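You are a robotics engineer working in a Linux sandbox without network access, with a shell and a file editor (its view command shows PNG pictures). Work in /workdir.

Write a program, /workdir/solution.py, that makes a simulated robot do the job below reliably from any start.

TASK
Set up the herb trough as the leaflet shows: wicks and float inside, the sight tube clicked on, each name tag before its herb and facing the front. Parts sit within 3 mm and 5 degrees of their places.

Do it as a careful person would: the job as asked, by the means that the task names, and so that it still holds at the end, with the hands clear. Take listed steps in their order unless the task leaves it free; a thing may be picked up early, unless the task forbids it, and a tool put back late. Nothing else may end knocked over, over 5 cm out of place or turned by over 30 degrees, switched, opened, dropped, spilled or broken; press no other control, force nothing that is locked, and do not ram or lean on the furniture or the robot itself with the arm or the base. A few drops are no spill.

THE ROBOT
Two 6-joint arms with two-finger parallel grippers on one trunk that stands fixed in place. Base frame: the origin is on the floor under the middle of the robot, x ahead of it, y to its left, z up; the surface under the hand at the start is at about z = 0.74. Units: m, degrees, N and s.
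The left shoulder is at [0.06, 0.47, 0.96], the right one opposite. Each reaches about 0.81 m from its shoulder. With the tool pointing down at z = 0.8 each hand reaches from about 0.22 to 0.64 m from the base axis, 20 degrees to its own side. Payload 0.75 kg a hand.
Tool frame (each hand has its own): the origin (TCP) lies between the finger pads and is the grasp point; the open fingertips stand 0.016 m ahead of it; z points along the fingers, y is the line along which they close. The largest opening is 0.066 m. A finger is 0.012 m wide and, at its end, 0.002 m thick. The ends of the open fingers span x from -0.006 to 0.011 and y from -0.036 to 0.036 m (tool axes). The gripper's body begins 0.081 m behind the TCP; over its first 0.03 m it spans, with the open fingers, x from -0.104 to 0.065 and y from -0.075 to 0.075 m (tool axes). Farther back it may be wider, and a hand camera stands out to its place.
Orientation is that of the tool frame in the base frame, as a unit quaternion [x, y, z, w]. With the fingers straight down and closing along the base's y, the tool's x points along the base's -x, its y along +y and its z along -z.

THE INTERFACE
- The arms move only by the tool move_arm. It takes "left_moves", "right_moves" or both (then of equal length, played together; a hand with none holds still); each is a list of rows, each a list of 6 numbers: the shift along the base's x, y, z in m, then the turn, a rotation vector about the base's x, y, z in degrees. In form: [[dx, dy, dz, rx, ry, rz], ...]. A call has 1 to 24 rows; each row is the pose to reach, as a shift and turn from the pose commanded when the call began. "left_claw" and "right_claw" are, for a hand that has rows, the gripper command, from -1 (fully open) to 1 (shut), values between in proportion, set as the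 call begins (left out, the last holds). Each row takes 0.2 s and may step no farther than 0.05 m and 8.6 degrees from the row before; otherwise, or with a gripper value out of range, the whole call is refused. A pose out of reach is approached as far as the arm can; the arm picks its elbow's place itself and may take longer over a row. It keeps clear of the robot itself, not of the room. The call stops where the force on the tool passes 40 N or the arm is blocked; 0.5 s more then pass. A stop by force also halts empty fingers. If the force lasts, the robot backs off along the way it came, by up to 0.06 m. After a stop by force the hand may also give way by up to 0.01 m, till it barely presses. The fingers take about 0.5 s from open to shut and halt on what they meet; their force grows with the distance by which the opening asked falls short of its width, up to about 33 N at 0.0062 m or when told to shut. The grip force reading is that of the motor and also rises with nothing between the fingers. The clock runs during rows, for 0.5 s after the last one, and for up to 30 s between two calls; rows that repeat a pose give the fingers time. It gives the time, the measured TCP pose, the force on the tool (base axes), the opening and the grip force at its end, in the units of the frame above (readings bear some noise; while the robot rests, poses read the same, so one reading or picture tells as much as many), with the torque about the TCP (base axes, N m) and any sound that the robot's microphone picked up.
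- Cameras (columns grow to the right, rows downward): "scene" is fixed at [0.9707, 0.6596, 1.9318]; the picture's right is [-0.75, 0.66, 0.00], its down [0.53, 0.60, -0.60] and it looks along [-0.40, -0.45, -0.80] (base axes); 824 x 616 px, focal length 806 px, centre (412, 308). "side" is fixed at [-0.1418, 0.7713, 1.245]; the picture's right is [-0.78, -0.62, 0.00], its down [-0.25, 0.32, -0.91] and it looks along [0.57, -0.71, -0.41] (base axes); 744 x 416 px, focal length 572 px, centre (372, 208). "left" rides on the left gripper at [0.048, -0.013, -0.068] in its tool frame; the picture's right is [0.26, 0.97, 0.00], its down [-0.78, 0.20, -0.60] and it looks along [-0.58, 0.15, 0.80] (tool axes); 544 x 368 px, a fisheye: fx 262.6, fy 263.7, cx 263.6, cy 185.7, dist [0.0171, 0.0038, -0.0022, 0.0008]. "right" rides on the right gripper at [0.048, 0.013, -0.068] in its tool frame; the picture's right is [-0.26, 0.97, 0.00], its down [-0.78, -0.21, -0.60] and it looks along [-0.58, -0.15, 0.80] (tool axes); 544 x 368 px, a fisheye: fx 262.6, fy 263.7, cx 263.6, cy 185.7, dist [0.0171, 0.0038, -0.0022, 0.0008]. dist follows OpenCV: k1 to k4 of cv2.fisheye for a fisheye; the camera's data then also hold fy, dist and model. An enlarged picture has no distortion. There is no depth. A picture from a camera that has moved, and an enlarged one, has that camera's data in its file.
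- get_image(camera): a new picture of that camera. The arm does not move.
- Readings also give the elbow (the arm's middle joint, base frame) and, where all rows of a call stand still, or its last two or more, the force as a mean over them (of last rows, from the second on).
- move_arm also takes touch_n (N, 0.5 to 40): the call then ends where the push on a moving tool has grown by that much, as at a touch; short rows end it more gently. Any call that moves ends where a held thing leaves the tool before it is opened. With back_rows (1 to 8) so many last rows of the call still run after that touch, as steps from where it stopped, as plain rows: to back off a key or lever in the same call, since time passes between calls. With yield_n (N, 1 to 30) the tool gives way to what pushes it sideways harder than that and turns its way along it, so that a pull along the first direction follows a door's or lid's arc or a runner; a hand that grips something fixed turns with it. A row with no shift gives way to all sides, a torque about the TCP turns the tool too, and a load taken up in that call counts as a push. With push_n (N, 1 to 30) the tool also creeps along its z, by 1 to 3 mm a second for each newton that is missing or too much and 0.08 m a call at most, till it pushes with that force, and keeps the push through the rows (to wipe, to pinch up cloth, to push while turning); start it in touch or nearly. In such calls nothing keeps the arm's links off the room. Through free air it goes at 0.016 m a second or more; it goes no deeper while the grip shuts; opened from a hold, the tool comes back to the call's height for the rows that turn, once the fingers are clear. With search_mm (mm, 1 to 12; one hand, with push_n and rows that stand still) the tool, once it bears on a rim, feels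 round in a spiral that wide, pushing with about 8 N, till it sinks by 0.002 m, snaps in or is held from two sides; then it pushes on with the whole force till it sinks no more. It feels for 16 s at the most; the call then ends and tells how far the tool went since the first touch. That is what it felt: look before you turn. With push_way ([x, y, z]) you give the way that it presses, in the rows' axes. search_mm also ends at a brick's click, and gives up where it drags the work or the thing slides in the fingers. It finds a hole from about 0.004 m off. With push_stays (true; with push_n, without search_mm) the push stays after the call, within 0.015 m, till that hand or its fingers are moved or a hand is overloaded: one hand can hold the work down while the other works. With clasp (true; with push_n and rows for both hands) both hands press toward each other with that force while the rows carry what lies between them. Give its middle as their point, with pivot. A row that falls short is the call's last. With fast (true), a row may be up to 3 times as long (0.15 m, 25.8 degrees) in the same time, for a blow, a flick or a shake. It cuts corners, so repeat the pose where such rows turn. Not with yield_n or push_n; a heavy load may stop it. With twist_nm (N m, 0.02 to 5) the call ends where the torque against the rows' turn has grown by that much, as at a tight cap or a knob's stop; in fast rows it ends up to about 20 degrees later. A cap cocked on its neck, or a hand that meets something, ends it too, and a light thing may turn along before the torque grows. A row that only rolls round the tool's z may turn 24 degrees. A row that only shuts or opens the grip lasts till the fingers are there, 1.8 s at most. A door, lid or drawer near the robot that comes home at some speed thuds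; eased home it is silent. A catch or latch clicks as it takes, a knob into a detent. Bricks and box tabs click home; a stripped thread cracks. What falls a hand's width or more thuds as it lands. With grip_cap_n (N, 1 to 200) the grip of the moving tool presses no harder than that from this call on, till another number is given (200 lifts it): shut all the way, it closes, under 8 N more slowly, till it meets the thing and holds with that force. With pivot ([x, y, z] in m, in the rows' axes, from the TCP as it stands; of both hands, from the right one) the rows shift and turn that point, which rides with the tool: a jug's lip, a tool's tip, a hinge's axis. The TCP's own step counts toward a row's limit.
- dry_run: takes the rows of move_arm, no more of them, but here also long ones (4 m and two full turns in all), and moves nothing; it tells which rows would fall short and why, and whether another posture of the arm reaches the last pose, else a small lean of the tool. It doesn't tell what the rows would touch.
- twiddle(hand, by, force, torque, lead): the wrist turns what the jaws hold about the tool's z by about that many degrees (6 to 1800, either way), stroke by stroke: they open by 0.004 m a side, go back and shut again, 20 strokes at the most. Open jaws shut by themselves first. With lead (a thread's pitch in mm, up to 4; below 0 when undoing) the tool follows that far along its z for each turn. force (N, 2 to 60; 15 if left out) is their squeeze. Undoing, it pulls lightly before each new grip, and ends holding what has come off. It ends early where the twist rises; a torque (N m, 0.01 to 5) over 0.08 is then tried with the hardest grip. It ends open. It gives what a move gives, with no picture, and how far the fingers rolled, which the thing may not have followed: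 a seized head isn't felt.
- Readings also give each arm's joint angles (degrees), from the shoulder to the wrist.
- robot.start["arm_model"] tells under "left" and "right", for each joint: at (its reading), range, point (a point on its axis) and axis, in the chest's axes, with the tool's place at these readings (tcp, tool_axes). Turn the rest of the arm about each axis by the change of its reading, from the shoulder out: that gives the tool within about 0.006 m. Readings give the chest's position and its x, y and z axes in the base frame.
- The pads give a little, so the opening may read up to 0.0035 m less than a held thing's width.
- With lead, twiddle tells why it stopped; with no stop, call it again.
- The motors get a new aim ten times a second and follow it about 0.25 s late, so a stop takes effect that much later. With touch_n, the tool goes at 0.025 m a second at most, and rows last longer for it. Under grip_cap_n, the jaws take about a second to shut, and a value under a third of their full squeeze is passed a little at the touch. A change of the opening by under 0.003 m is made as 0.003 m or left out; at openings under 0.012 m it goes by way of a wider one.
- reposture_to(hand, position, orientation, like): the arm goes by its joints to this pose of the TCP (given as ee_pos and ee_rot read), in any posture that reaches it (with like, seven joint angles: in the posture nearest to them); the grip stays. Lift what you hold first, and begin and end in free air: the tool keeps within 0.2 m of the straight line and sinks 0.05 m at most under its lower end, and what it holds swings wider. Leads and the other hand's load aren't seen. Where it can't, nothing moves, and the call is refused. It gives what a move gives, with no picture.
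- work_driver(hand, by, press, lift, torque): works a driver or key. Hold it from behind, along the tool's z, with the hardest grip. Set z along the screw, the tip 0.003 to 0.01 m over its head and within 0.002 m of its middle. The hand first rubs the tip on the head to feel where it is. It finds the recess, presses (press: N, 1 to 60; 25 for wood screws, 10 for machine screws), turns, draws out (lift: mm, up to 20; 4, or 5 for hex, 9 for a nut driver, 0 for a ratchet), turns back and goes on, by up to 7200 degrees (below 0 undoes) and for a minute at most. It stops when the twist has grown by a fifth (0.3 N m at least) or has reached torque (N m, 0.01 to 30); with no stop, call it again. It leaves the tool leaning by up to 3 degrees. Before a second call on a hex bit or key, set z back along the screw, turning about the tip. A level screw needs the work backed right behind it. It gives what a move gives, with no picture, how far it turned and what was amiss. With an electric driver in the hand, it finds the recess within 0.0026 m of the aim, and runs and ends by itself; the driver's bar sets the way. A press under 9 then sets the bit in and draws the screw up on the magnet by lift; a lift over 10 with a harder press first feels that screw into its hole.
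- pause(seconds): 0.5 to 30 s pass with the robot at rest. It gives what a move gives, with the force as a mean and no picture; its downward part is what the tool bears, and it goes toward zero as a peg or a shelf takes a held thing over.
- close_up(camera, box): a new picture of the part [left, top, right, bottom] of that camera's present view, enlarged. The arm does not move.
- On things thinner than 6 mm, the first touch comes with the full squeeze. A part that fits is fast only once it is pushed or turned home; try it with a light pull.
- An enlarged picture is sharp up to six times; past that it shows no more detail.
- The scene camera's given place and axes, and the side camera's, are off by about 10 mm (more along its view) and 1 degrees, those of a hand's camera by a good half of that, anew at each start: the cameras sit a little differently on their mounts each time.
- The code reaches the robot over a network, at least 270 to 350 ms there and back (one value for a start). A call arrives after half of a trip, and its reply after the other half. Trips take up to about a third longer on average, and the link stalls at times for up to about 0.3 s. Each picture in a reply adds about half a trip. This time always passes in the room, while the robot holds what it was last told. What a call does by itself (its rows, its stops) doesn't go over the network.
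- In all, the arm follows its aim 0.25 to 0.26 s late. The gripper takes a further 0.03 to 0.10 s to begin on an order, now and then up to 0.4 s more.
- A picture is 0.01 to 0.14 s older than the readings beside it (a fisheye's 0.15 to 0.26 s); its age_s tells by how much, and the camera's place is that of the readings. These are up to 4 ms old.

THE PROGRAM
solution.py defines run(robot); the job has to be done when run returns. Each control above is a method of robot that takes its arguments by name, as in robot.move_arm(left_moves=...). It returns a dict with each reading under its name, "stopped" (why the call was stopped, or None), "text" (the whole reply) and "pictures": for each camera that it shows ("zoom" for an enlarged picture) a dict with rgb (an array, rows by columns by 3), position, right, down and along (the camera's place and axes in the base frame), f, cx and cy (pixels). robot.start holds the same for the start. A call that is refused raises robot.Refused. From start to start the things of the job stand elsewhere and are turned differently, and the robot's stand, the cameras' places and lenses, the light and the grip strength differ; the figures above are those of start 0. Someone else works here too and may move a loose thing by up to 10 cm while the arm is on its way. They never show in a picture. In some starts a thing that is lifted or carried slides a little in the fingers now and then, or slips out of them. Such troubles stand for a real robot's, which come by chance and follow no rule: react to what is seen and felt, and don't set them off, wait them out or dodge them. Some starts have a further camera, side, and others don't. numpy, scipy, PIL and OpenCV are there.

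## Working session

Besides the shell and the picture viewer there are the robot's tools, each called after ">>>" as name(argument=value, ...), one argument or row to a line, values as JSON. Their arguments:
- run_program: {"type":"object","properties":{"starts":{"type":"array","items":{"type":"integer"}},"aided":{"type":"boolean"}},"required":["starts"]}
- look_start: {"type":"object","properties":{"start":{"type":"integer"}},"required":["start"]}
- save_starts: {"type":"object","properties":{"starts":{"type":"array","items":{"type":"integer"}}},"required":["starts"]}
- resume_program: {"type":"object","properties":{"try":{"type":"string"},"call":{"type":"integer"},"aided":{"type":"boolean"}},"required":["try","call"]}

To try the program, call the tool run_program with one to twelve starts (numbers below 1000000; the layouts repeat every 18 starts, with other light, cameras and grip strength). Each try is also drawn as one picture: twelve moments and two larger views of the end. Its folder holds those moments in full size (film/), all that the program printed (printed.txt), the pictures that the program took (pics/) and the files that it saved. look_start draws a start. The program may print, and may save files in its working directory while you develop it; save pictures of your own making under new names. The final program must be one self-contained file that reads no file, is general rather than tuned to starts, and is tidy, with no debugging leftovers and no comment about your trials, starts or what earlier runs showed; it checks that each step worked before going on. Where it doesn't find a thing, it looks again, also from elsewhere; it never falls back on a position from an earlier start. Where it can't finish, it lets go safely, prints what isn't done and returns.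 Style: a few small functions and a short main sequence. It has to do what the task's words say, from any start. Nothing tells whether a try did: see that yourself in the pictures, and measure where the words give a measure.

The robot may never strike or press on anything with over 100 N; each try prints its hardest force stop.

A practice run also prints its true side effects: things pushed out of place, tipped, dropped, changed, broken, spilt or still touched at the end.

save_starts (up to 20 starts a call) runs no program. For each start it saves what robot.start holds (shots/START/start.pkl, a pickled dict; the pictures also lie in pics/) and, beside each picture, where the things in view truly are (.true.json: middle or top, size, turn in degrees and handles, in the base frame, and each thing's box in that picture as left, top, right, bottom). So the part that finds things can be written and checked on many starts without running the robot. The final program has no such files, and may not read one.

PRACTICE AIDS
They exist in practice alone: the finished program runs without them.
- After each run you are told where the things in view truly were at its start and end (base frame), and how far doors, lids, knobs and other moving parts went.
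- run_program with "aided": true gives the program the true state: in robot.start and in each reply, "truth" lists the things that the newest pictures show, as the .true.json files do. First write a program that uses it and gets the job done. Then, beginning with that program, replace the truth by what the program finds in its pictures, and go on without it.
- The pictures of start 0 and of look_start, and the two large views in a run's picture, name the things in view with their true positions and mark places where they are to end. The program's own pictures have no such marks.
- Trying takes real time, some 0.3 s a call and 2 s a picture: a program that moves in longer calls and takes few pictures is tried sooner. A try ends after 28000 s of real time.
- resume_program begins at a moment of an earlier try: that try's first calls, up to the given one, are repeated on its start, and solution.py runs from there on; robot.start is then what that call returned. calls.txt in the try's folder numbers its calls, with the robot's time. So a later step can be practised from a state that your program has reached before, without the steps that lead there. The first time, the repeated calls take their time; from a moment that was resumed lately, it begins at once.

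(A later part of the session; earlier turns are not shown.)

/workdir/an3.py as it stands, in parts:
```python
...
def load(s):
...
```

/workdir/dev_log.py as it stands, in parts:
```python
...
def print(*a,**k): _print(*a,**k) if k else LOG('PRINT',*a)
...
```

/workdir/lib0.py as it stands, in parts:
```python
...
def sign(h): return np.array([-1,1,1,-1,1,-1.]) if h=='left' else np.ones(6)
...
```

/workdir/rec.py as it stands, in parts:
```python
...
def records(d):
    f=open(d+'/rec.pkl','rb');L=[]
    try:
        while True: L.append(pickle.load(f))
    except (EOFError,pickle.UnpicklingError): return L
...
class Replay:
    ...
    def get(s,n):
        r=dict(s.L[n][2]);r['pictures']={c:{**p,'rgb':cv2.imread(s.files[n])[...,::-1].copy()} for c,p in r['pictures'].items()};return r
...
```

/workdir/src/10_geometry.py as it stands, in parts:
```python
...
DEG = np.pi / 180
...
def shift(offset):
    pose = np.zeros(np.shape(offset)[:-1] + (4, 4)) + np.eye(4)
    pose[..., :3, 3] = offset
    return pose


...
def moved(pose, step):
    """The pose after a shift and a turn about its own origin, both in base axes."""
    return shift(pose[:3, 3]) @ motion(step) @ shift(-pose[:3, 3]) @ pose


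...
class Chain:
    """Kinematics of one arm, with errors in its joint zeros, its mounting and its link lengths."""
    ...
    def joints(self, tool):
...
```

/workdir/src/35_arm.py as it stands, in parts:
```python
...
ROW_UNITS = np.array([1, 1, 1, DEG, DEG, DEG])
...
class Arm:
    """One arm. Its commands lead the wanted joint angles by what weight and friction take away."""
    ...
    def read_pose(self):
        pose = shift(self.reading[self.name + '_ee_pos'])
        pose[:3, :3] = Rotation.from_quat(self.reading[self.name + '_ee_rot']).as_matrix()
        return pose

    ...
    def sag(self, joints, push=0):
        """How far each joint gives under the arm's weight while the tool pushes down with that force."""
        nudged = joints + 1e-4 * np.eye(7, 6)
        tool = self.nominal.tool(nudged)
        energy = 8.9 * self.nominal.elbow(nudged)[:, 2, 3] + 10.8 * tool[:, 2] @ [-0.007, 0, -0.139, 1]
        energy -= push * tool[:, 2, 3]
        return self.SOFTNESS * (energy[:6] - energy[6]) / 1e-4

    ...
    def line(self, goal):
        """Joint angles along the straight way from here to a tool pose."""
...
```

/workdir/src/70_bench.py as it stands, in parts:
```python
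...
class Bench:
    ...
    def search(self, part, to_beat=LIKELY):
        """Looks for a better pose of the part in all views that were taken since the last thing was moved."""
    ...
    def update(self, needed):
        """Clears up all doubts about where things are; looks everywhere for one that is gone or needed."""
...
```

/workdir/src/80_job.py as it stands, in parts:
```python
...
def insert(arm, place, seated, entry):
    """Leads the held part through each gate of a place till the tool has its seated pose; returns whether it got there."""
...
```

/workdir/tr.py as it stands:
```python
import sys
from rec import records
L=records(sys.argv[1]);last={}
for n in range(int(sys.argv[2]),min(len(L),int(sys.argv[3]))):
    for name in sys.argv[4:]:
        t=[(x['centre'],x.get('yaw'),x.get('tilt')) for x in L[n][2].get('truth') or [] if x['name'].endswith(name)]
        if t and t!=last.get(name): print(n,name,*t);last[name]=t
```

```bash
cd /workdir; for d in runs/01[0-5]_* runs/00[6-9]_*; do [ -f $d/log.txt ] || continue; echo "$d: $(grep -A8 'plan deck' $d/log.txt | grep -E 'plan deck|grip gap|hold deck|slipped' | sed -E 's/^#[0-9]+ [0-9]+s +//; s/\[.*//; s/plan deck//; s/hold deck 1//; s/grip gap/G/' | tr '\n' ' ' | cut -c1-230)"; done; grep -h -A2 "^class Deck" -A5 runs/011_start14/solution.py | grep -A1 grips; grep -h -A6 "^class Deck" runs/013_start1/solution.py | grep -A1 "grips ="
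```

```text
runs/010_start0:  1.7  G 29.8 32.2 hold deck 0.91 (-1.2 -0.6 -1.5|1.1 0.5 0.0) hold deck 0.94 (-0.3 -0.1 0.1|-0.1 -0.2 -0.4) hold deck 0.97 (0.0 -0.0 0.0|-0.0 0.0 -0.0) 
runs/010_start3:  1.3  G 29.7 32.6 hold deck 0.96 (0.1 -0.3 0.1|-0.1 -0.0 0.1) hold deck 0.92 (0.2 0.0 -0.3|0.3 0.3 0.2) hold deck 0.92 (0.0 -0.0 -0.1|0.1 -0.1 0.0) 
runs/010_start8:  1.8  G 29.5 30.1 hold deck 0.93 (1.0 0.1 -1.1|0.5 0.6 0.1) hold deck 0.95 (0.1 0.1 0.2|-0.1 -0.1 -0.0) hold deck 0.95 (0.0 -0.0 0.1|-0.0 0.0 0.0) 
runs/011_start1: 
runs/011_start10: 
runs/011_start12:  2.2  G 30.0 26.4  0.91 (-0.4 0.1 -0.2|0.2 -0.5 -0.2)  0.83 (0.0 0.1 0.1|0.0 0.0 -0.1)  0.83 (-0.0 -0.0 0.0|-0.0 -0.1 -0.0) 
runs/011_start14: 
runs/011_start17: 
runs/011_start7:  2.0  G 29.7 28.9  0.95 (0.5 -0.5 -0.3|-0.1 0.3 -0.3)  0.95 (0.4 -0.1 -0.2|-0.1 0.3 0.0)  0.95 (0.0 -0.0 0.1|-0.1 -0.0 -0.0) 
runs/015_start19:  1.4 l w31 l10/e127>l9/e54  G 29.9 30.3  0.94 (-1.4 -0.5 0.2|0.0 0.8 -0.3)  0.94 (0.0 -0.1 0.2|-0.1 -0.1 -0.1)  0.94 (-0.0 -0.0 0.0|-0.0 -0.0 -0.0) 
runs/015_start20:  1.7 l w31 l30/e95>l30/e51  G 29.7 30.2  0.91 (-0.6 -0.1 0.0|0.2 -1.0 -0.2)  0.91 (0.1 0.1 0.1|-0.0 0.0 -0.0)  0.94 (0.0 0.0 0.0|-0.0 0.1 0.0) 
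runs/015_start21:  1.4 l w31 l-5/e129>l-5/e53  G 30.0 33.1  0.93 (3.3 -0.3 4.4|0.4 11.3 0.2)  0.98 (0.9 -0.0 0.8|0.3 1.9 -0.3)  0.98 (0.2 -0.0 0.2|0.1 0.5 -0.0) 
runs/015_start23:  1.9 l w31 l35/e102>l35/e53  G 27.7 32.9  0.00 (0.0 0.0 0.0|0.0 0.0 0.0) PRINT Trying again: the deck slipped from the fingers.  2.2 l w31 l-30/e102>l-30/e48  G 29.5 33.1  0.99 (0.9 0.0 0.7|-0.4 -0.2 0.7)  0.98 (-0.0 -0.0 0.1|0.2 
runs/015_start24: 
runs/015_start27:  1.9 l w31 l35/e96>l35/e53  G 30.1 32.7  0.83 (0.8 0.1 1.6|-0.6 -2.5 1.8) PRINT Trying again: the deck slipped from the fingers.  3.0 l w31 l-28/e73>l-30/e48  G 28.2 32.5  0.99 (-0.3 0.2 -2.6|-2.2 -4.2 -1.7) PRINT Trying again: th
runs/015_start28: 
runs/015_start29:  2.2 l w31 l40/e96>l40/e52  G 29.7 24.0  0.85 (-0.8 -0.4 -0.0|0.2 -1.4 0.3)  0.73 (-0.1 0.0 0.2|-0.2 -0.4 -0.0)  0.74 (0.1 0.0 -0.1|0.0 0.2 -0.0) 
runs/015_start31:  2.2 l w31 l40/e97>l40/e52  G 29.4 30.0  0.82 (-0.3 0.1 -0.5|0.3 -0.8 0.1)  0.78 (0.0 0.1 0.2|0.1 0.1 0.1)  0.81 (-0.1 -0.0 0.1|-0.0 -0.1 0.1) 
runs/015_start32: 
runs/015_start33:  1.4 l w31 l-5/e131>l-4/e54  G 30.0 33.5  0.87 (4.1 -0.5 5.0|0.2 14.3 0.1)  0.97 (0.6 -0.1 1.0|0.0 2.0 0.0)  0.97 (1.2 0.0 1.3|0.2 3.3 -0.1)  0.97 (0.0 -0.0 0.1|0.0 0.1 0.0)  1.4 l w31 l10/e130>l9/e58  G 29.2 32.2  0.92 (0.7 -0.5 
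runs/015_start35:  1.7 l w31 l30/e105>l30/e53  G 30.0 29.9  0.93 (-1.3 -0.8 -0.0|0.2 -1.1 -0.2)  0.83 (0.1 -0.0 -0.1|0.1 0.1 -0.1)  0.83 (0.0 -0.0 0.0|0.0 0.0 -0.0) 
runs/007_start3: 
runs/007_start8: 
runs/008_start3:  1.2  G 29.7 33.5 G 21.0 32.7 
runs/008_start8:  1.8  G 30.5 30.0 G 20.8 30.3 
    grips = [*grips((20, 14, 13), 31, Part.LEANS, (90, 270)), *grips((-60, 14, 13), 31, Part.LEANS, (90, 270), 0.7),
             *grips((-20, -34.5, 17), 45, Part.LEANS, (0, 180), 1.5)]

    grips = [*grips((20, 14, 13), 31, Part.LEANS, (90, 270)), *grips((-60, 14, 13), 31, Part.LEANS, (90, 270), 0.7),
             *grips((-20, -34.5, 17), 45, Part.LEANS, (0, 180), 1.5)]
```

```bash
cd /workdir; for s in 21 33 23; do echo == $s; grep -A24 'plan deck' runs/015_start$s/log.txt | head -48 | cut -c1-140; done
```

```text
== 21
#191 367s plan deck 1.4 l w31 l-5/e129>l-5/e53 [0.434, -0.016, 0.799] cpu 41
#194 377s   confirm deck 1 0.99 (-0.1 -0.1 -0.1|0.2 -0.2 -0.1)
#198 384s   at (-0.0 0.6 -0.2|0.1 0.4 0.3) [1. 0. 3.]
#199 386s   grip gap 30.0 33.1
#201 387s   hold deck 1 0.93 (3.3 -0.3 4.4|0.4 11.3 0.2)
#203 393s   hold deck 1 0.98 (0.9 -0.0 0.8|0.3 1.9 -0.3)
#205 395s   hold deck 1 0.98 (0.2 -0.0 0.2|0.1 0.5 -0.0)
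#212 404s   above (0.6 -0.1 38.2|0.1 -0.2 -0.0) [10. -9. -1.]
#218 412s   down (1.5 -1.0 13.1|-0.1 -0.4 -0.1) [-0. -0.  1.] -1.6 -1.3 -1.6 -1.5 0.4 0.8
#219 414s   above (0.6 0.2 12.3|0.2 -0.1 0.1) [ 8. -9. -2.]
#223 419s   down (1.5 -0.8 0.7|-0.1 -0.3 0.0) [-2.  2.  2.] -2.2 -0.6 2.1 3.4
#225 422s PRINT Trying again: the left arm does not reach there.
#236 449s   confirm trough 3 0.96 (-0.1 0.1 -0.5|0.1 0.4 -0.1)
#236 449s   confirm deck 3 1.00 (1.8 -0.5 -1.1|0.1 -0.2 -0.0)
#236 449s   holds deck (0.4 1.4 -0.5|0.6 -0.0 0.1)
#236 449s plan sight tube 2.0 l w22 l0/e69>l0/e95 [0.252, 0.066, 0.74] r w22 l-4/e54>l-4/e64 [0.456, -0.136, 0.813] cpu 42
#239 458s   confirm sight tube 1 0.96 (-0.2 -0.6 0.1|-0.0 0.0 -0.6)
#243 465s   at (1.0 0.4 -0.6|-0.1 -0.1 0.1) [ 3. -0.  2.]
#244 467s   grip gap 19.9 33.0
#246 469s   hold sight tube 1 0.91 (0.0 -0.3 -0.4|0.0 -0.1 -0.0)
#248 475s   hold sight tube 1 0.96 (0.1 -0.1 1.3|0.2 -0.1 0.0)
#250 477s   hold sight tube 1 0.93 (-0.1 0.0 0.4|0.1 0.2 0.0)
#251 479s   above (-1.0 -1.5 4.4|-0.0 0.0 -0.1) [-1. -3.  2.]
#253 482s   down (-0.8 -1.4 0.8|-0.0 0.0 -0.1) [-2.  4.  9.] 0.1 3.8
#257 486s   confirm sight tube 1 0.94 (-1.2 -2.1 -0.4|0.1 -0.1 0.1)
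== 33
#232 447s plan deck 1.4 l w31 l-5/e131>l-4/e54 [0.434, -0.011, 0.799] cpu 45
#234 452s   confirm deck 1 0.99 (0.4 -0.0 0.1|0.1 -0.1 -0.1)
#237 457s   at (-0.5 0.2 -0.7|0.1 0.3 -0.1) [2. 0. 2.]
#238 459s   grip gap 30.0 33.5
#240 461s   hold deck 1 0.87 (4.1 -0.5 5.0|0.2 14.3 0.1)
#242 466s   hold deck 1 0.97 (0.6 -0.1 1.0|0.0 2.0 0.0)
#244 471s   hold deck 1 0.97 (1.2 0.0 1.3|0.2 3.3 -0.1)
#246 473s   hold deck 1 0.97 (0.0 -0.0 0.1|0.0 0.1 0.0)
#247 475s   above (-1.5 -0.1 2.5|0.3 0.3 -0.1) [ 1. -1.  1.]
#249 477s   down (-0.5 -1.5 0.1|-0.5 0.1 -0.1) [-8.  0. 13.] 0.1 3.1
#253 482s   confirm deck 1 0.99 (-0.5 -1.7 0.2|0.2 -0.2 -0.1)
#253 482s   holds deck (-0.3 -1.8 0.2|0.3 -0.2 -0.1)
#253 482s PRINT Trying again: the left arm does not reach there.
#263 505s   confirm trough 3 0.79 (-0.5 -0.8 -0.1|-0.1 -0.0 -0.2)
#263 505s   confirm deck 3 0.99 (-0.1 -0.0 -0.5|0.1 0.2 0.1)
#263 505s plan deck 1.4 l w31 l10/e130>l9/e58 [0.434, -0.011, 0.799] cpu 46
#266 515s   confirm deck 1 0.99 (0.7 -0.3 0.3|-0.1 0.0 0.1)
#269 521s   at (0.3 1.1 -0.3|0.2 0.1 0.2) [-0.  0.  2.]
#270 523s   grip gap 29.2 32.2
#272 524s   hold deck 1 0.92 (0.7 -0.5 -0.8|0.3 0.8 0.2)
#274 529s   hold deck 1 0.77 (-0.1 -0.1 0.2|-0.1 -0.2 -0.2)
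#276 531s   hold deck 1 0.75 (-0.0 -0.0 0.0|-0.0 -0.0 0.0)
#279 536s   above (-0.3 0.6 37.9|0.2 0.1 -0.1) [-3.  3. -2.]
#285 543s   down (2.3 -0.7 15.0|-0.4 -0.4 0.4) [ 1. -2.  1.] 1.2 1.3 1.2 1.6 2.7 2.2
#289 548s   above (0.2 0.2 10.2|-0.0 -0.1 -0.1) [ 1. -2. -2.]
#291 550s   down (2.1 -0.8 8.5|-0.5 -0.5 0.0) [-0.  0.  5.] 2.8 6.2
#292 559s   feel the left tool went since the first touch: [-0.0036, 0.0014, -0.0081] stopped in row 3 (left hand): it sank and bears again,
#292 559s   down (-0.1 0.5 0.8|-0.7 -0.4 0.6) [ 1. -3.  2.]
#296 565s   confirm trough 1 0.82 (0.2 0.1 -0.0|-0.0 -0.0 0.2)
#296 565s   confirm deck 1 0.84 (-0.9 -0.1 0.0|0.0 -0.3 0.4)
#296 565s   holds deck (0.1 -1.0 0.0|0.3 0.0 0.4)
#296 565s   holds deck (0.1 -1.0 0.0|0.3 0.0 0.4)
#296 565s plan sight tube 2.0 l w22 l0/e76>l0/e63 [0.33, 0.0, 0.74] r w22 l0/e63>l0/e66 [0.458, -0.129, 0.814] cpu 47
#298 571s   confirm sight tube 1 0.96 (0.7 -0.7 0.0|-0.0 0.0 -0.4)
#310 587s   at (-0.9 0.8 0.8|0.3 0.2 -0.1) [-4.  2. -1.]
#311 589s   grip gap 20.7 32.4
#313 591s   hold sight tube 1 0.96 (0.8 -0.6 -0.6|0.4 0.2 -0.0)
#315 597s   hold sight tube 1 0.96 (0.2 -0.0 -0.5|-0.1 -0.1 0.0)
#317 599s   hold sight tube 1 0.96 (0.0 -0.0 -0.2|-0.0 -0.1 -0.0)
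#318 601s   above (1.3 0.8 3.9|-1.1 0.2 0.3) [-6.  9.  2.]
== 23
#270 495s plan deck 1.9 l w31 l35/e102>l35/e53 [0.542, -0.007, 0.799] cpu 45
#273 503s   confirm deck 1 0.99 (0.4 0.1 -0.0|-0.2 -0.1 0.1)
#286 520s   at (-2.3 2.0 3.0|1.1 0.7 0.4) [-4.  3. -0.]
#287 522s   grip gap 27.7 32.9
#289 524s   hold deck 1 0.00 (0.0 0.0 0.0|0.0 0.0 0.0)
#290 526s PRINT Trying again: the deck slipped from the fingers.
#299 544s   confirm trough 3 0.75 (0.4 -1.1 -0.1|0.0 0.1 0.1)
#299 544s   confirm deck 3 0.99 (1.3 -2.6 7.4|0.2 -1.1 -0.7)
#299 544s plan deck 2.2 l w31 l-30/e102>l-30/e48 [0.542, -0.008, 0.798] cpu 46
#301 547s   confirm deck 1 0.99 (0.0 -0.0 0.2|0.0 -0.1 -0.0)
#309 558s   at (0.1 0.4 -1.1|0.0 0.1 -0.1) [ 2. -1. -4.]
#310 560s   grip gap 29.5 33.1
#312 562s   hold deck 1 0.99 (0.9 0.0 0.7|-0.4 -0.2 0.7)
#314 567s   hold deck 1 0.98 (-0.0 -0.0 0.1|0.2 -0.2 -0.1)
#316 569s   hold deck 1 0.99 (0.1 0.0 0.0|0.0 -0.0 -0.0)
#323 578s   above (0.3 -0.4 38.2|0.0 -0.2 -0.0) [ 3. -4. -4.]
#329 586s   down (-0.8 0.9 12.1|-0.1 -0.2 -0.1) [ 1. -1.  2.] -1.0 -1.1 -0.6 0.3 -0.0 -0.2
#331 588s   above (-0.6 0.6 10.5|-0.1 0.2 0.2) [-9. 11.  1.]
#333 590s   down (1.9 0.5 7.4|0.1 -1.0 0.1) [-5.  4.  6.] 2.3 5.9
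#334 599s   feel the left tool went since the first touch: [-0.0037, 0.0014, -0.0065] stopped in row 3 (left hand): it sank and bears again,
#334 599s   down (-2.5 1.8 0.6|0.1 -0.8 -0.1) [-1. -0.  1.]
#338 604s   confirm trough 1 0.98 (-0.6 1.7 -0.1|0.1 0.0 0.1)
#338 604s   confirm deck 1 0.99 (-0.5 0.3 -0.8|-0.0 -0.1 -0.2)
#338 604s   holds deck (-0.3 -0.5 -0.8|0.1 -0.0 -0.2)
#338 604s   holds deck (-0.3 -0.5 -0.8|0.1 -0.0 -0.2)
#338 604s plan sight tube 2.1 l w22 l10/e55>l10/e79 [0.342, 0.036, 0.74] r w22 l20/e60>l20/e56 [0.57, -0.123, 0.813] cpu 47
#341 611s   confirm sight tube 1 0.98 (-0.0 -0.5 0.1|0.0 0.0 -0.1)
#354 629s   at (-1.3 0.8 1.5|0.4 0.8 -0.1) [ 5. -2. -1.]
#355 631s   grip gap 20.7 33.1
#357 633s   hold sight tube 1 0.92 (0.3 -0.0 -1.6|-0.0 -0.2 -0.0)
#359 638s   hold sight tube 1 0.96 (0.1 -0.0 -0.3|0.1 -0.1 0.0)
#361 640s   hold sight tube 1 0.96 (0.0 0.0 0.1|0.1 -0.0 -0.0)
#364 644s   above (-1.3 0.6 3.2|-0.3 1.0 -0.1) [-4.  9.  2.]
--
#434 775s plan deck 2.1 l w51 l30/e53>l30/e76 [0.471, -0.001, 0.798] cpu 76
#437 797s   confirm deck 1 0.98 (0.2 -0.4 0.2|0.1 -0.0 0.2)
#450 814s   at (2.7 0.9 -1.1|-0.0 -0.3 1.5) [ 9. -7. -1.]
#451 821s   grip gap 49.5 33.2
#462 847s   confirm deck 3 0.79 (0.8 12.9 0.1|0.2 -0.3 4.9)
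#462 847s   confirm deck 3 0.98 (-0.0 0.0 0.0|0.0 0.0 0.0)
#462 847s plan basil pot 7.3 r w48 l40/e43>l29/e65 [0.342, -0.105, 0.77] r w58 l-45/e124>l45/e52 [0.472, 0.112, 0.777] cpu 80
#462 847s room [7.3] 0 []
#464 857s   confirm basil pot 1 0.87 (0.1 -1.5 -0.2|-0.5 0.1 -0.0)
#476 873s   at (-0.3 2.5 -0.0|0.3 -0.2 0.5) [16. 10. -4.]
#477 875s   grip gap 45.8 32.8
#479 877s   hold basil pot 1 0.57 (-1.4 0.3 1.3|1.5 10.3 1.4)
#482 888s   hold basil pot 1 0.00 (0.0 0.0 0.0|0.0 0.0 0.0)
#484 890s   hold basil pot 1 0.00 (0.0 0.0 0.0|0.0 0.0 0.0)
```

```bash
cd /workdir; cat mont.py; python3 tr.py runs/015_start21 190 206 deck "deck board" | cut -c1-150; python3 tr.py runs/015_start33 232 254 deck "deck board" | cut -c1-150; python3 - <<'E'
import cv2,numpy as np,glob
fs=['runs/015_start21/dbg/194_confirm_deck.jpg','runs/015_start21/dbg/201_hold_deck.jpg','runs/015_start27/dbg/223_confirm_deck.jpg','runs/015_start27/dbg/235_hold_deck.jpg','runs/015_start27/dbg/264_hold_deck.jpg','runs/015_start33/dbg/272_hold_deck.jpg']
I=[cv2.resize(cv2.imread(f),(500,500)) for f in fs]
cv2.imwrite('/tmp/m.png',np.vstack([np.hstack(I[:3]),np.hstack(I[3:])]))
E
```

```text
import sys,numpy as np,cv2
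from PIL import Image
def mont(ims,cols,out,w=None,labels=None):
    ims=[np.array(Image.open(i).convert('RGB')) if isinstance(i,str) else i for i in ims]
    if w: ims=[cv2.resize(i,(w,int(i.shape[0]*w/i.shape[1])),interpolation=cv2.INTER_AREA if w<i.shape[1] else cv2.INTER_CUBIC) for i in ims]
    H=max(i.shape[0] for i in ims);W=max(i.shape[1] for i in ims)
    rows=-(-len(ims)//cols)
    M=np.zeros((rows*H,cols*W,3),np.uint8)
    for k,i in enumerate(ims):
        M[k//cols*H:k//cols*H+i.shape[0],k%cols*W:k%cols*W+i.shape[1]]=i
        if labels: cv2.putText(M,str(labels[k]),(k%cols*W+3,k//cols*H+14),0,0.5,(0,255,255),1)
    Image.fromarray(M).save(out)
if __name__=='__main__':
    mont(sys.argv[4:],int(sys.argv[2]),sys.argv[1],int(sys.argv[3]) or None,[s.split('/')[-1][:-4] for s in sys.argv[4:]])
190 deck ([0.413, 0.368, 0.768], 4.0, 0)
190 deck board ([0.417, 0.313, 0.752], -86.0, 0)
200 deck ([0.41, 0.369, 0.791], 4.0, 11)
201 deck ([0.41, 0.369, 0.792], 4.0, 11)
202 deck ([0.433, -0.018, 0.866], -92.0, 3)
204 deck ([0.435, -0.014, 0.866], -92.0, 1)
205 deck ([0.435, -0.015, 0.866], -92.0, 1)
232 deck ([0.409, 0.367, 0.768], -7.0, 0)
232 deck board ([0.402, 0.312, 0.752], -97.0, 0)
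238 deck ([0.408, 0.367, 0.769], -7.0, 0)
239 deck ([0.408, 0.368, 0.792], -7.0, 16)
241 deck ([0.435, -0.01, 0.865], -90.0, 2)
243 deck ([0.41, 0.366, 0.794], -7.0, 3)
245 deck ([0.408, 0.366, 0.783], -7.0, 0)
247 deck ([0.407, 0.367, 0.771], -7.0, 0)
248 deck ([0.408, 0.365, 0.768], -7.0, 0)
```

View /tmp/m.png

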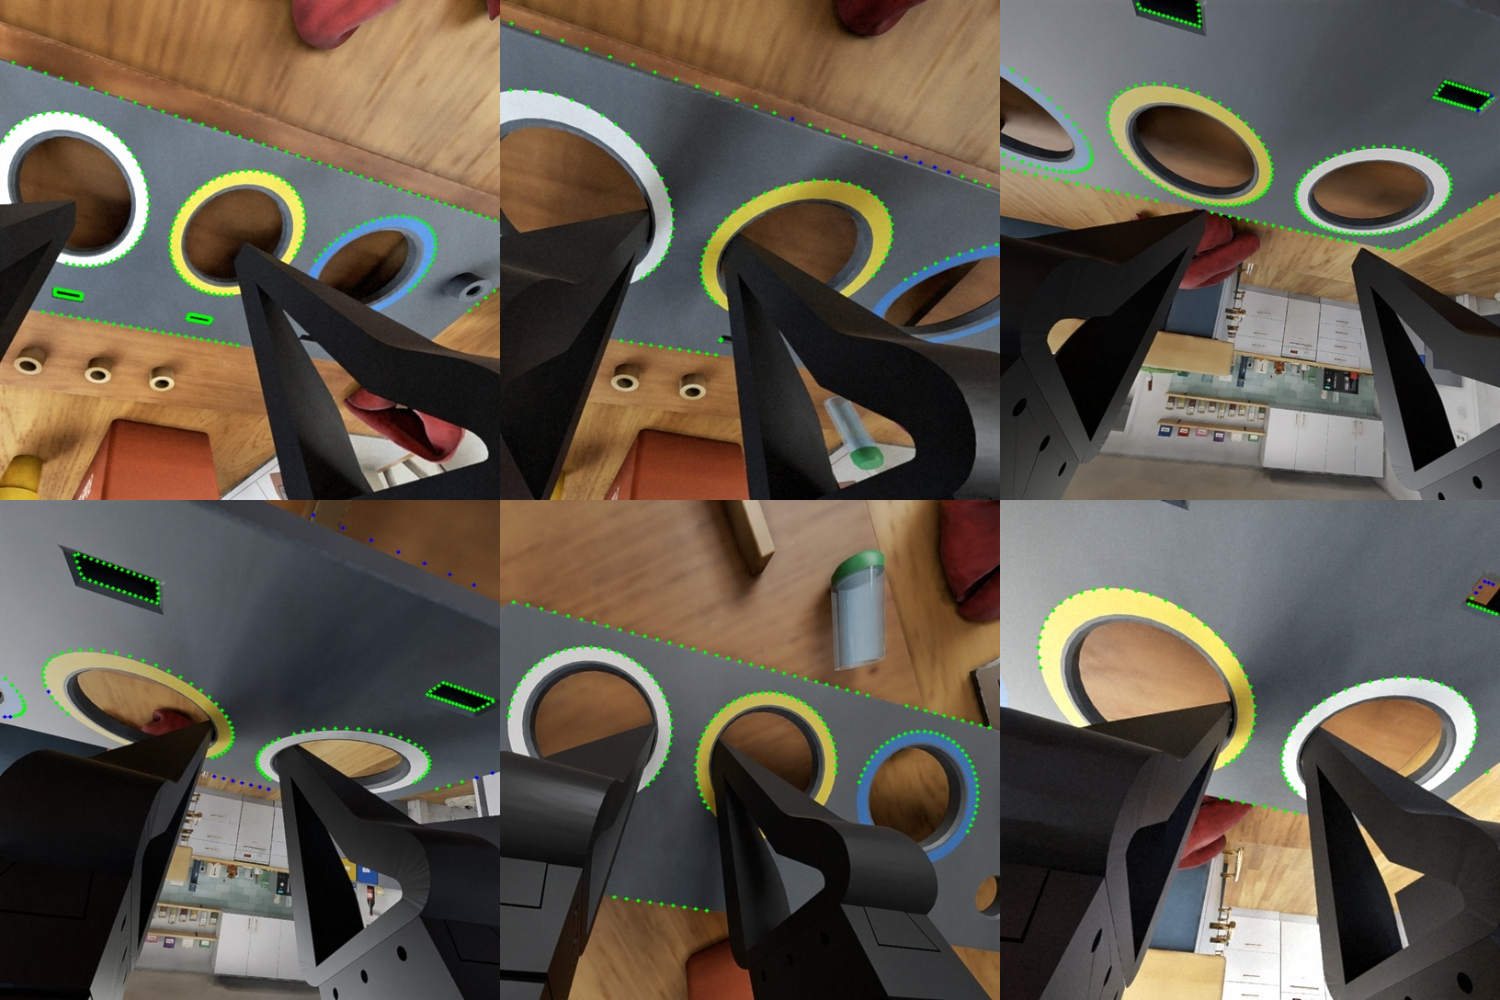

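```bash
cd /workdir; cat > /tmp/dg.py <<'E'
import sys,glob,re,os;sys.path.insert(0,'/workdir')
from rec import records
import numpy as np
from scipy.spatial.transform import Rotation as R
for d in sorted(glob.glob('runs/0[01]*')):
    if not os.path.exists(d+'/log.txt') or not os.path.exists(d+'/rec.pkl'): continue
    T=open(d+'/log.txt').read().split('\n');ns=[int(re.match(r'#(\d+)',l)[1]) for l in T if re.search(r'grip gap (2[7-9]|3[01])\.',l)]
    if not ns: continue
    L=records(d)
    for n in ns:
        r=L[n][2];p=np.array(r['left_ee_pos']);M=R.from_quat(r['left_ee_rot']).as_matrix();t=None
        for k in range(n,-1,-1):
            t=[x for x in L[k][2].get('truth') or [] if x['name'].endswith('deck')]
            if t: break
        x=None
        if t: a=np.radians(t[0]['yaw']);x=round(1000*(p-t[0]['centre'])@[np.cos(a),np.sin(a),0]);ly=round(M[:,2]@[-np.sin(a),np.cos(a),0],2);xy=round(M[:,0]@[-np.sin(a),np.cos(a),0],2)
        print(d,n,'lean',round(np.degrees(np.arccos(-M[2,2]))*np.sign(-M[2,0])),'x',x,t and (ly,xy),[round(L[k][2]['left_finger_gap']*1000,1) for k in range(n,n+14) if 'left_finger_gap' in L[k][2]][:7])
E
python3 /tmp/dg.py
```

```text
runs/008_start3 158 lean -20 x 20 (np.float64(0.35), np.float64(0.94)) [29.7, 33.9, 33.9, 33.9, 21.0, 21.0, 21.0]
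runs/008_start8 162 lean -17 x -58 (np.float64(0.29), np.float64(0.96)) [30.5, 34.5, 34.5, 34.5, 20.8, 20.8, 20.8]
runs/010_start0 183 lean 8 x -63 (np.float64(0.14), np.float64(-0.99)) [29.8, 29.8, 29.5, 29.5, 29.5, 29.5, 29.5]
runs/010_start3 154 lean 26 x 20 (np.float64(0.43), np.float64(-0.9)) [29.7, 29.7, 29.7, 29.7, 29.7, 29.7, 29.7]
runs/010_start8 190 lean 17 x -58 (np.float64(0.29), np.float64(-0.96)) [29.5, 29.5, 29.5, 29.5, 29.5, 29.5, 29.5]
runs/011_start12 196 lean 32 x -57 (np.float64(0.53), np.float64(-0.85)) [30.0, 30.0, 30.0, 30.0, 30.0, 30.0, 30.0]
runs/011_start7 216 lean 29 x -64 (np.float64(0.48), np.float64(-0.87)) [29.7, 29.7, 29.7, 29.7, 29.7, 29.7, 29.7]
runs/015_start19 260 lean 10 x -60 (np.float64(0.16), np.float64(-0.98)) [29.9, 29.9, 29.9, 29.9, 29.9, 29.9, 29.9]
runs/015_start20 247 lean 29 x -61 (np.float64(0.49), np.float64(-0.87)) [29.7, 29.7, 29.7, 29.7, 29.7, 29.7, 29.7]
runs/015_start21 199 lean -6 x -60 (np.float64(0.09), np.float64(1.0)) [30.0, 29.5, 29.4, 29.4, 29.4, 29.4, 29.4]
runs/015_start23 287 lean 36 x -60 (np.float64(0.59), np.float64(-0.81)) [27.7, 6.6, 0.0, 0.0, 9.9, 9.9, 66.0]
runs/015_start23 310 lean -30 x -61 (np.float64(0.51), np.float64(0.86)) [29.5, 29.5, 29.3, 29.3, 29.3, 29.3, 29.3]
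runs/015_start27 233 lean 36 x -59 (np.float64(0.59), np.float64(-0.81)) [30.1, 29.6, 0.0, 0.0, 10.0, 10.0, 66.0]
runs/015_start27 262 lean -29 x -61 (np.float64(0.47), np.float64(0.88)) [28.2, 28.1, 0.0, 0.0, 10.0, 10.0, 66.0]
runs/015_start27 296 lean 31 x -59 (np.float64(0.51), np.float64(-0.86)) [29.4, 29.4, 29.4, 29.4, 29.4, 29.4, 29.4]
runs/015_start29 250 lean 40 x -62 (np.float64(0.64), np.float64(-0.76)) [29.7, 29.7, 29.7, 29.7, 29.7, 29.7, 29.7]
runs/015_start31 274 lean 40 x -60 (np.float64(0.65), np.float64(-0.76)) [29.4, 29.4, 29.4, 29.4, 29.4, 29.4, 29.4]
runs/015_start33 238 lean -7 x -59 (np.float64(0.11), np.float64(0.99)) [30.0, 29.6, 29.6, 29.2, 29.6, 29.2, 29.2]
runs/015_start33 270 lean 12 x -58 (np.float64(0.2), np.float64(-0.98)) [29.2, 29.2, 29.2, 29.2, 29.2, 29.2, 29.2]
runs/015_start35 338 lean 27 x -69 (np.float64(0.45), np.float64(-0.89)) [30.0, 29.6, 29.6, 29.6, 29.6, 29.6, 29.6]
```

```bash
cd /workdir; grep -B32 -A12 -m1 'tag was missed' runs/015_start33/log.txt | grep -v " text " | cut -c1-170; n=$(grep -m1 'tag was missed' runs/015_start33/log.txt | sed -E 's/#([0-9]+).*/\1/'); python3 tr.py runs/015_start33 $((n-60)) $((n+14)) "chives name tag" "pot board"
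```

```text
#495 889s   confirm deck 1 0.92 (0.0 -0.2 -0.0|0.0 -0.1 -0.0)
#503 900s   above (1.5 -0.4 15.9|-0.1 -0.6 -0.0) [4. 6. 0.]
#507 905s   down (1.1 -0.2 1.0|0.0 -0.6 0.0) [-1.  0.  8.] -3.9 -3.3 -0.9 4.0
#511 910s   confirm deck 1 0.94 (0.8 0.1 0.1|0.1 -0.1 -0.4)
#511 910s   confirm basil tag 1 0.96 (0.9 0.7 0.5|-0.1 -0.0 0.3)
#511 910s   holds basil tag (-0.6 0.9 0.5|0.0 -0.1 0.3)
#511 910s plan basil tag 1.5 l w44 l10/e58>l10/e83 [0.396, 0.092, 0.799] cpu 57
#514 920s   confirm basil tag 1 0.96 (-0.2 -0.7 -0.0|0.0 -0.0 0.0)
#523 932s   at (0.6 -1.8 0.9|-0.6 -0.3 -0.0) [  8. -11.  -2.]
#524 934s   grip gap 42.9 32.4
#526 936s   hold basil tag 1 0.96 (-0.2 -0.5 1.4|0.3 -0.4 0.3)
#528 938s   hold basil tag 1 0.89 (0.2 -0.0 -0.2|-0.0 0.6 0.1)
#528 938s   confirm deck 1 0.94 (-0.4 -1.8 0.2|0.1 0.0 0.1)
#530 940s   hold basil tag 1 0.89 (0.0 -0.0 -0.1|0.0 0.1 0.0)
#530 940s   confirm deck 1 0.96 (0.1 -0.0 0.1|0.0 0.0 0.0)
#531 942s   above (0.1 0.4 16.8|-0.3 0.0 0.2) [ 2. -1.  3.]
#535 947s   down (1.0 -0.1 0.6|-0.1 -0.3 -0.5) [ 2. -1.  8.] 0.2 -0.4 0.0 3.6
#539 952s   confirm deck 1 0.88 (0.1 0.1 0.2|0.1 -0.0 -0.3)
#539 952s   confirm basil tag 1 0.61 (-0.2 -0.1 -0.0|-0.0 0.0 0.4)
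#545 968s   confirm deck 3 0.92 (0.2 0.2 -0.1|-0.2 -0.1 -0.0)
#545 968s   confirm basil tag 3 0.85 (-0.5 0.3 -0.3|-0.7 0.5 -0.3)
#545 968s   holds basil tag (-0.2 -0.6 0.2|-0.6 -0.5 0.1)
#545 968s plan chives tag 1.5 r w44 l-9/e117>l-10/e51 [0.399, 0.011, 0.799] cpu 59
#550 984s   confirm chives tag 1 0.94 (1.4 0.9 -0.2|-0.0 0.1 0.8)
#563 1001s   at (-2.9 -2.2 -1.7|-0.9 0.6 -0.1) [-0.  1.  2.]
#564 1003s   grip gap 37.0 33.1
#564 1003s PRINT Trying again: the chives tag was missed.
#573 1020s   confirm deck 3 0.84 (0.3 1.2 0.1|-0.1 0.0 -0.1)
#573 1020s   confirm chives tag 3 0.00 (0.0 0.0 0.0|0.0 0.0 0.0)
#573 1020s find chives tag 0.79 ([0.389, -0.259, 0.752], 'lying')
#579 1035s   confirm deck 3 0.90 (-0.0 -0.4 -0.1|-0.1 0.0 0.1)
#579 1035s   confirm chives tag 3 0.88 (0.0 -0.2 -1.3|2.4 0.7 -0.0)
#579 1035s plan chives tag inf cpu 60
504 chives name tag ([0.401, -0.272, 0.769], -92.0, 0)
512 pot board ([0.4, -0.332, 0.752], -92.0, 0)
559 chives name tag ([0.404, -0.268, 0.773], -93.0, 20)
560 chives name tag ([0.401, -0.267, 0.778], -117.0, 70)
560 pot board ([0.399, -0.343, 0.752], -92.0, 0)
561 chives name tag ([0.402, -0.267, 0.778], -116.0, 65)
562 chives name tag ([0.401, -0.267, 0.777], -118.0, 66)
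563 chives name tag ([0.401, -0.267, 0.777], -127.0, 73)
563 pot board ([0.399, -0.345, 0.752], -92.0, 0)
564 chives name tag ([0.401, -0.274, 0.773], -145.0, 82)
564 pot board ([0.4, -0.354, 0.752], -92.0, 0)
565 chives name tag ([0.4, -0.275, 0.774], -146.0, 82)
565 pot board ([0.4, -0.355, 0.752], -92.0, 0)
566 chives name tag ([0.388, -0.259, 0.751], -174.0, 90)
```

```bash
cd /workdir; cat > mv.py <<'E'
# prints commanded vs measured joints/tool per call
import sys,pickle,numpy as np
from rec import records
d,side,a,b=sys.argv[1],sys.argv[2],int(sys.argv[3]),int(sys.argv[4])
G={};exec(open('src/10_geometry.py').read(),G);globals().update(G)
L=records(d);S=L[0][2];sh=np.add(S['arm_model'][side]['point'][1],S['chest position']);C=Chain(sh)
def pose(r):
    p=shift(r[side+'_ee_pos']);p[:3,:3]=Rotation.from_quat(r[side+'_ee_rot']).as_matrix();return p
np.set_printoptions(suppress=True,linewidth=200)
for n in range(a,b):
    nm,k,r=L[n]
    if nm!='move_arm' or side+'_moves' not in k: continue
    P=pose(r);rows=np.array(k[side+'_moves'])
    print(n,len(rows),(rows[-1]*[1e3,1e3,1e3,1,1,1]).round(1),(P[:3,3]*1e3).round(1),(C.joints(P)/DEG).round(1),np.round(r[side+'_contact_force']),r['stopped'] or '')
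E
python3 mv.py runs/015_start33 right 546 567
```

```text
548 24 [ 116.9  106.8 -169.2   -9.8   -2.7  151.1] [ 393.2 -297.4  856.9] [  30.3   12.9  114.9   -7.4   48.8 -113.2] [-4. -2.  1.] 
549 6 [  3.7  20.8 -35.9  -3.2  -0.9  26.9] [ 397.2 -275.6  819.3] [  33.3   18.9  114.8   -9.9   41.5 -135.1] [-3. -2.  1.] 
551 4 [0. 0. 0. 0. 0. 0.] [ 396.9 -275.8  819.3] [  33.3   18.9  114.8   -9.9   41.6 -135.2] [-4. -2.  1.] 
552 2 [-1.5 -3.1  6.5  0.7 -0.4  0.4] [ 395.6 -275.3  820.9] [  33.4   18.4  115.3   -9.7   41.2 -136.2] [ 5.  4. -3.] 
553 2 [-1.  -3.  -1.4  0.2  0.3 -0.5] [ 393.2 -278.2  819.4] [  32.9   18.2  116.    -8.9   40.8 -136.7] [ 5.  4. -3.] 
554 2 [ -3.4  -2.8 -10.8  -0.7   1.3  -0.1] [ 391.7 -279.3  816.3] [  32.9   18.6  116.1   -8.9   40.9 -136.7] [ 0. -0.  2.] 
555 2 [ 3.4  1.5  9.6  1.  -1.3 -0.1] [ 393.5 -279.4  818. ] [  32.7   18.3  116.2   -8.8   40.4 -136.9] [ 5.  4. -3.] 
556 2 [ 1.9  4.  -0.3 -0.7 -0.1  0.2] [ 394.7 -279.   820.1] [  32.7   18.2  115.7   -9.    41.1 -136.6] [-4. -2. -1.] 
557 2 [-3.1 -4.5 -5.2  0.6  0.6 -0.2] [ 393.2 -279.4  817.4] [  32.6   18.2  116.5   -8.5   39.9 -137. ] [ 2.  1. -0.] 
558 2 [ 3.9  5.3  4.7  0.1 -1.   0.2] [ 394.3 -279.3  818.9] [  32.5   18.2  116.1   -8.5   40.5 -137. ] [-4. -2. -1.] 
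559 5 [ -4.7  -6.2 -33.8  -0.1   1.2  -0.7] [ 397.8 -274.2  799.3] [  32.5   20.9  116.9   -8.4   35.1 -136.4] [-2.  2. 13.] 
560 2 [-0.7 -1.8 -7.1 -0.4  0.2  0.6] [ 392.2 -275.4  786.4] [  33.1   22.6  117.5   -9.5   34.1 -135.6] [-0.  3.  2.] 
561 2 [12.9  7.4 11.8  1.6 -2.1 -0.3] [ 398.6 -276.   788.8] [  32.4   22.6  116.7   -9.2   34.1 -135.9] [-2. -0. -1.] 
562 2 [-7.6 -4.6 -2.4 -0.3  0.7  0.1] [ 396.9 -276.7  788.3] [  32.3   22.4  117.2   -8.8   33.7 -136.7] [ 6.  5. -3.] 
563 2 [-3.6 -2.1 -9.4 -0.6  1.1 -0. ] [ 395.4 -277.4  785.4] [  32.4   22.7  117.4   -9.1   33.4 -136.1] [-0.  1.  2.] 
564 4 [0. 0. 0. 0. 0. 0.] [ 394.4 -276.5  784.4] [  32.5   22.9  117.4   -8.7   33.4 -136.4] [1. 3. 2.] 
565 2 [ 1.5  4.1  6.  -0.  -0.4  0.1] [ 393.4 -277.9  784.9] [  32.6   22.9  117.3   -9.2   34.3 -135.8] [-2. -0. -1.] 
566 4 [0. 0. 0. 0. 0. 0.] [ 393.9 -277.8  785.1] [  32.7   22.8  117.3   -9.5   34.1 -135.6] [ 3.  1. -0.] 
```

```bash
cd /workdir; cat > lagdata.py <<'E'
import sys,pickle,numpy as np,glob
from rec import records
G={'DEBUG':lambda *a:None}
for f in ('10_geometry','20_shapes','30_view','35_arm'): exec(open(f'src/{f}.py').read(),G)
globals().update({k:v for k,v in G.items() if k[0]!='_'})
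def data(d):
    L=records(d)
    class R: start=L[0][2]
    out={}
    for side in ('left','right'):
        a=Arm(R,side);rows=[];q0=a.joints;c0=a.nominal.joints(a.command)
        for n,(nm,k,r) in enumerate(L):
            if nm!='move_arm' or side+'_moves' not in k: continue
            a.reading=r;stop=r['stopped'] or 'out of reach' in r['text'] or 'search_mm' in k
            cs=a.nominal.joints(np.array([moved(a.command,np.multiply(x,ROW_UNITS)) for x in k[side+'_moves']]))
            a.command=a.read_pose() if stop else moved(a.command,np.multiply(k[side+'_moves'][-1],ROW_UNITS))
            q=a.joints;c=a.nominal.joints(a.command)
            rows.append(dict(n=n,q=q,q0=q0,c=c,c0=c0,cs=cs,sag=a.sag(q),stop=bool(stop),rows=len(cs),F=r[side+'_contact_force'],gap=a.gap,z=a.read_pose()[2,3]));q0,c0=q,c
        out[side]=rows
    return out
if __name__=='__main__':
    D={d:data(d) for d in sorted(glob.glob('runs/015_*'))};pickle.dump(D,open('/tmp/lag.pkl','wb'))
E
python3 lagdata.py; cat > /tmp/p.py <<'E'
import pickle,numpy as np,cv2
D=pickle.load(open('/tmp/lag.pkl','rb'));DEG=np.pi/180
sel=[('33','right'),('23','left'),('23','right'),('21','left')]
M=np.full((len(sel)*260,6*260,3),255,np.uint8)
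for i,(s,side) in enumerate(sel):
    R=D['runs/015_start'+s][side]
    for j in range(6):
        o=np.array([j*260+130,i*260+130]);cv2.line(M,tuple(o-[120,0]),tuple(o+[120,0]),(180,)*3);cv2.line(M,tuple(o-[0,120]),tuple(o+[0,120]),(180,)*3)
        for t in(-1,-.5,.5,1): cv2.line(M,tuple(o+[-120,int(t*80)]),tuple(o+[120,int(t*80)]),(230,)*3)
        for r in R:
            dq=(r['q']-r['q0'])[j]/DEG;e=(r['c']-r['sag']-r['q'])[j]/DEG
            x=np.arcsinh(dq/0.1)*16;col=(0,0,255) if r['rows']<=2 else (255,0,0)
            cv2.circle(M,tuple((o+[x,-np.clip(e,-1.5,1.5)*80]).astype(int)),1,col,-1)
        cv2.putText(M,f'{s}{side[0]} J{j+1}',tuple(o-[120,110]),0,0.45,(0,0,0))
cv2.imwrite('/tmp/m.png',M)
E
python3 /tmp/p.py
```

```text
(no output)
```

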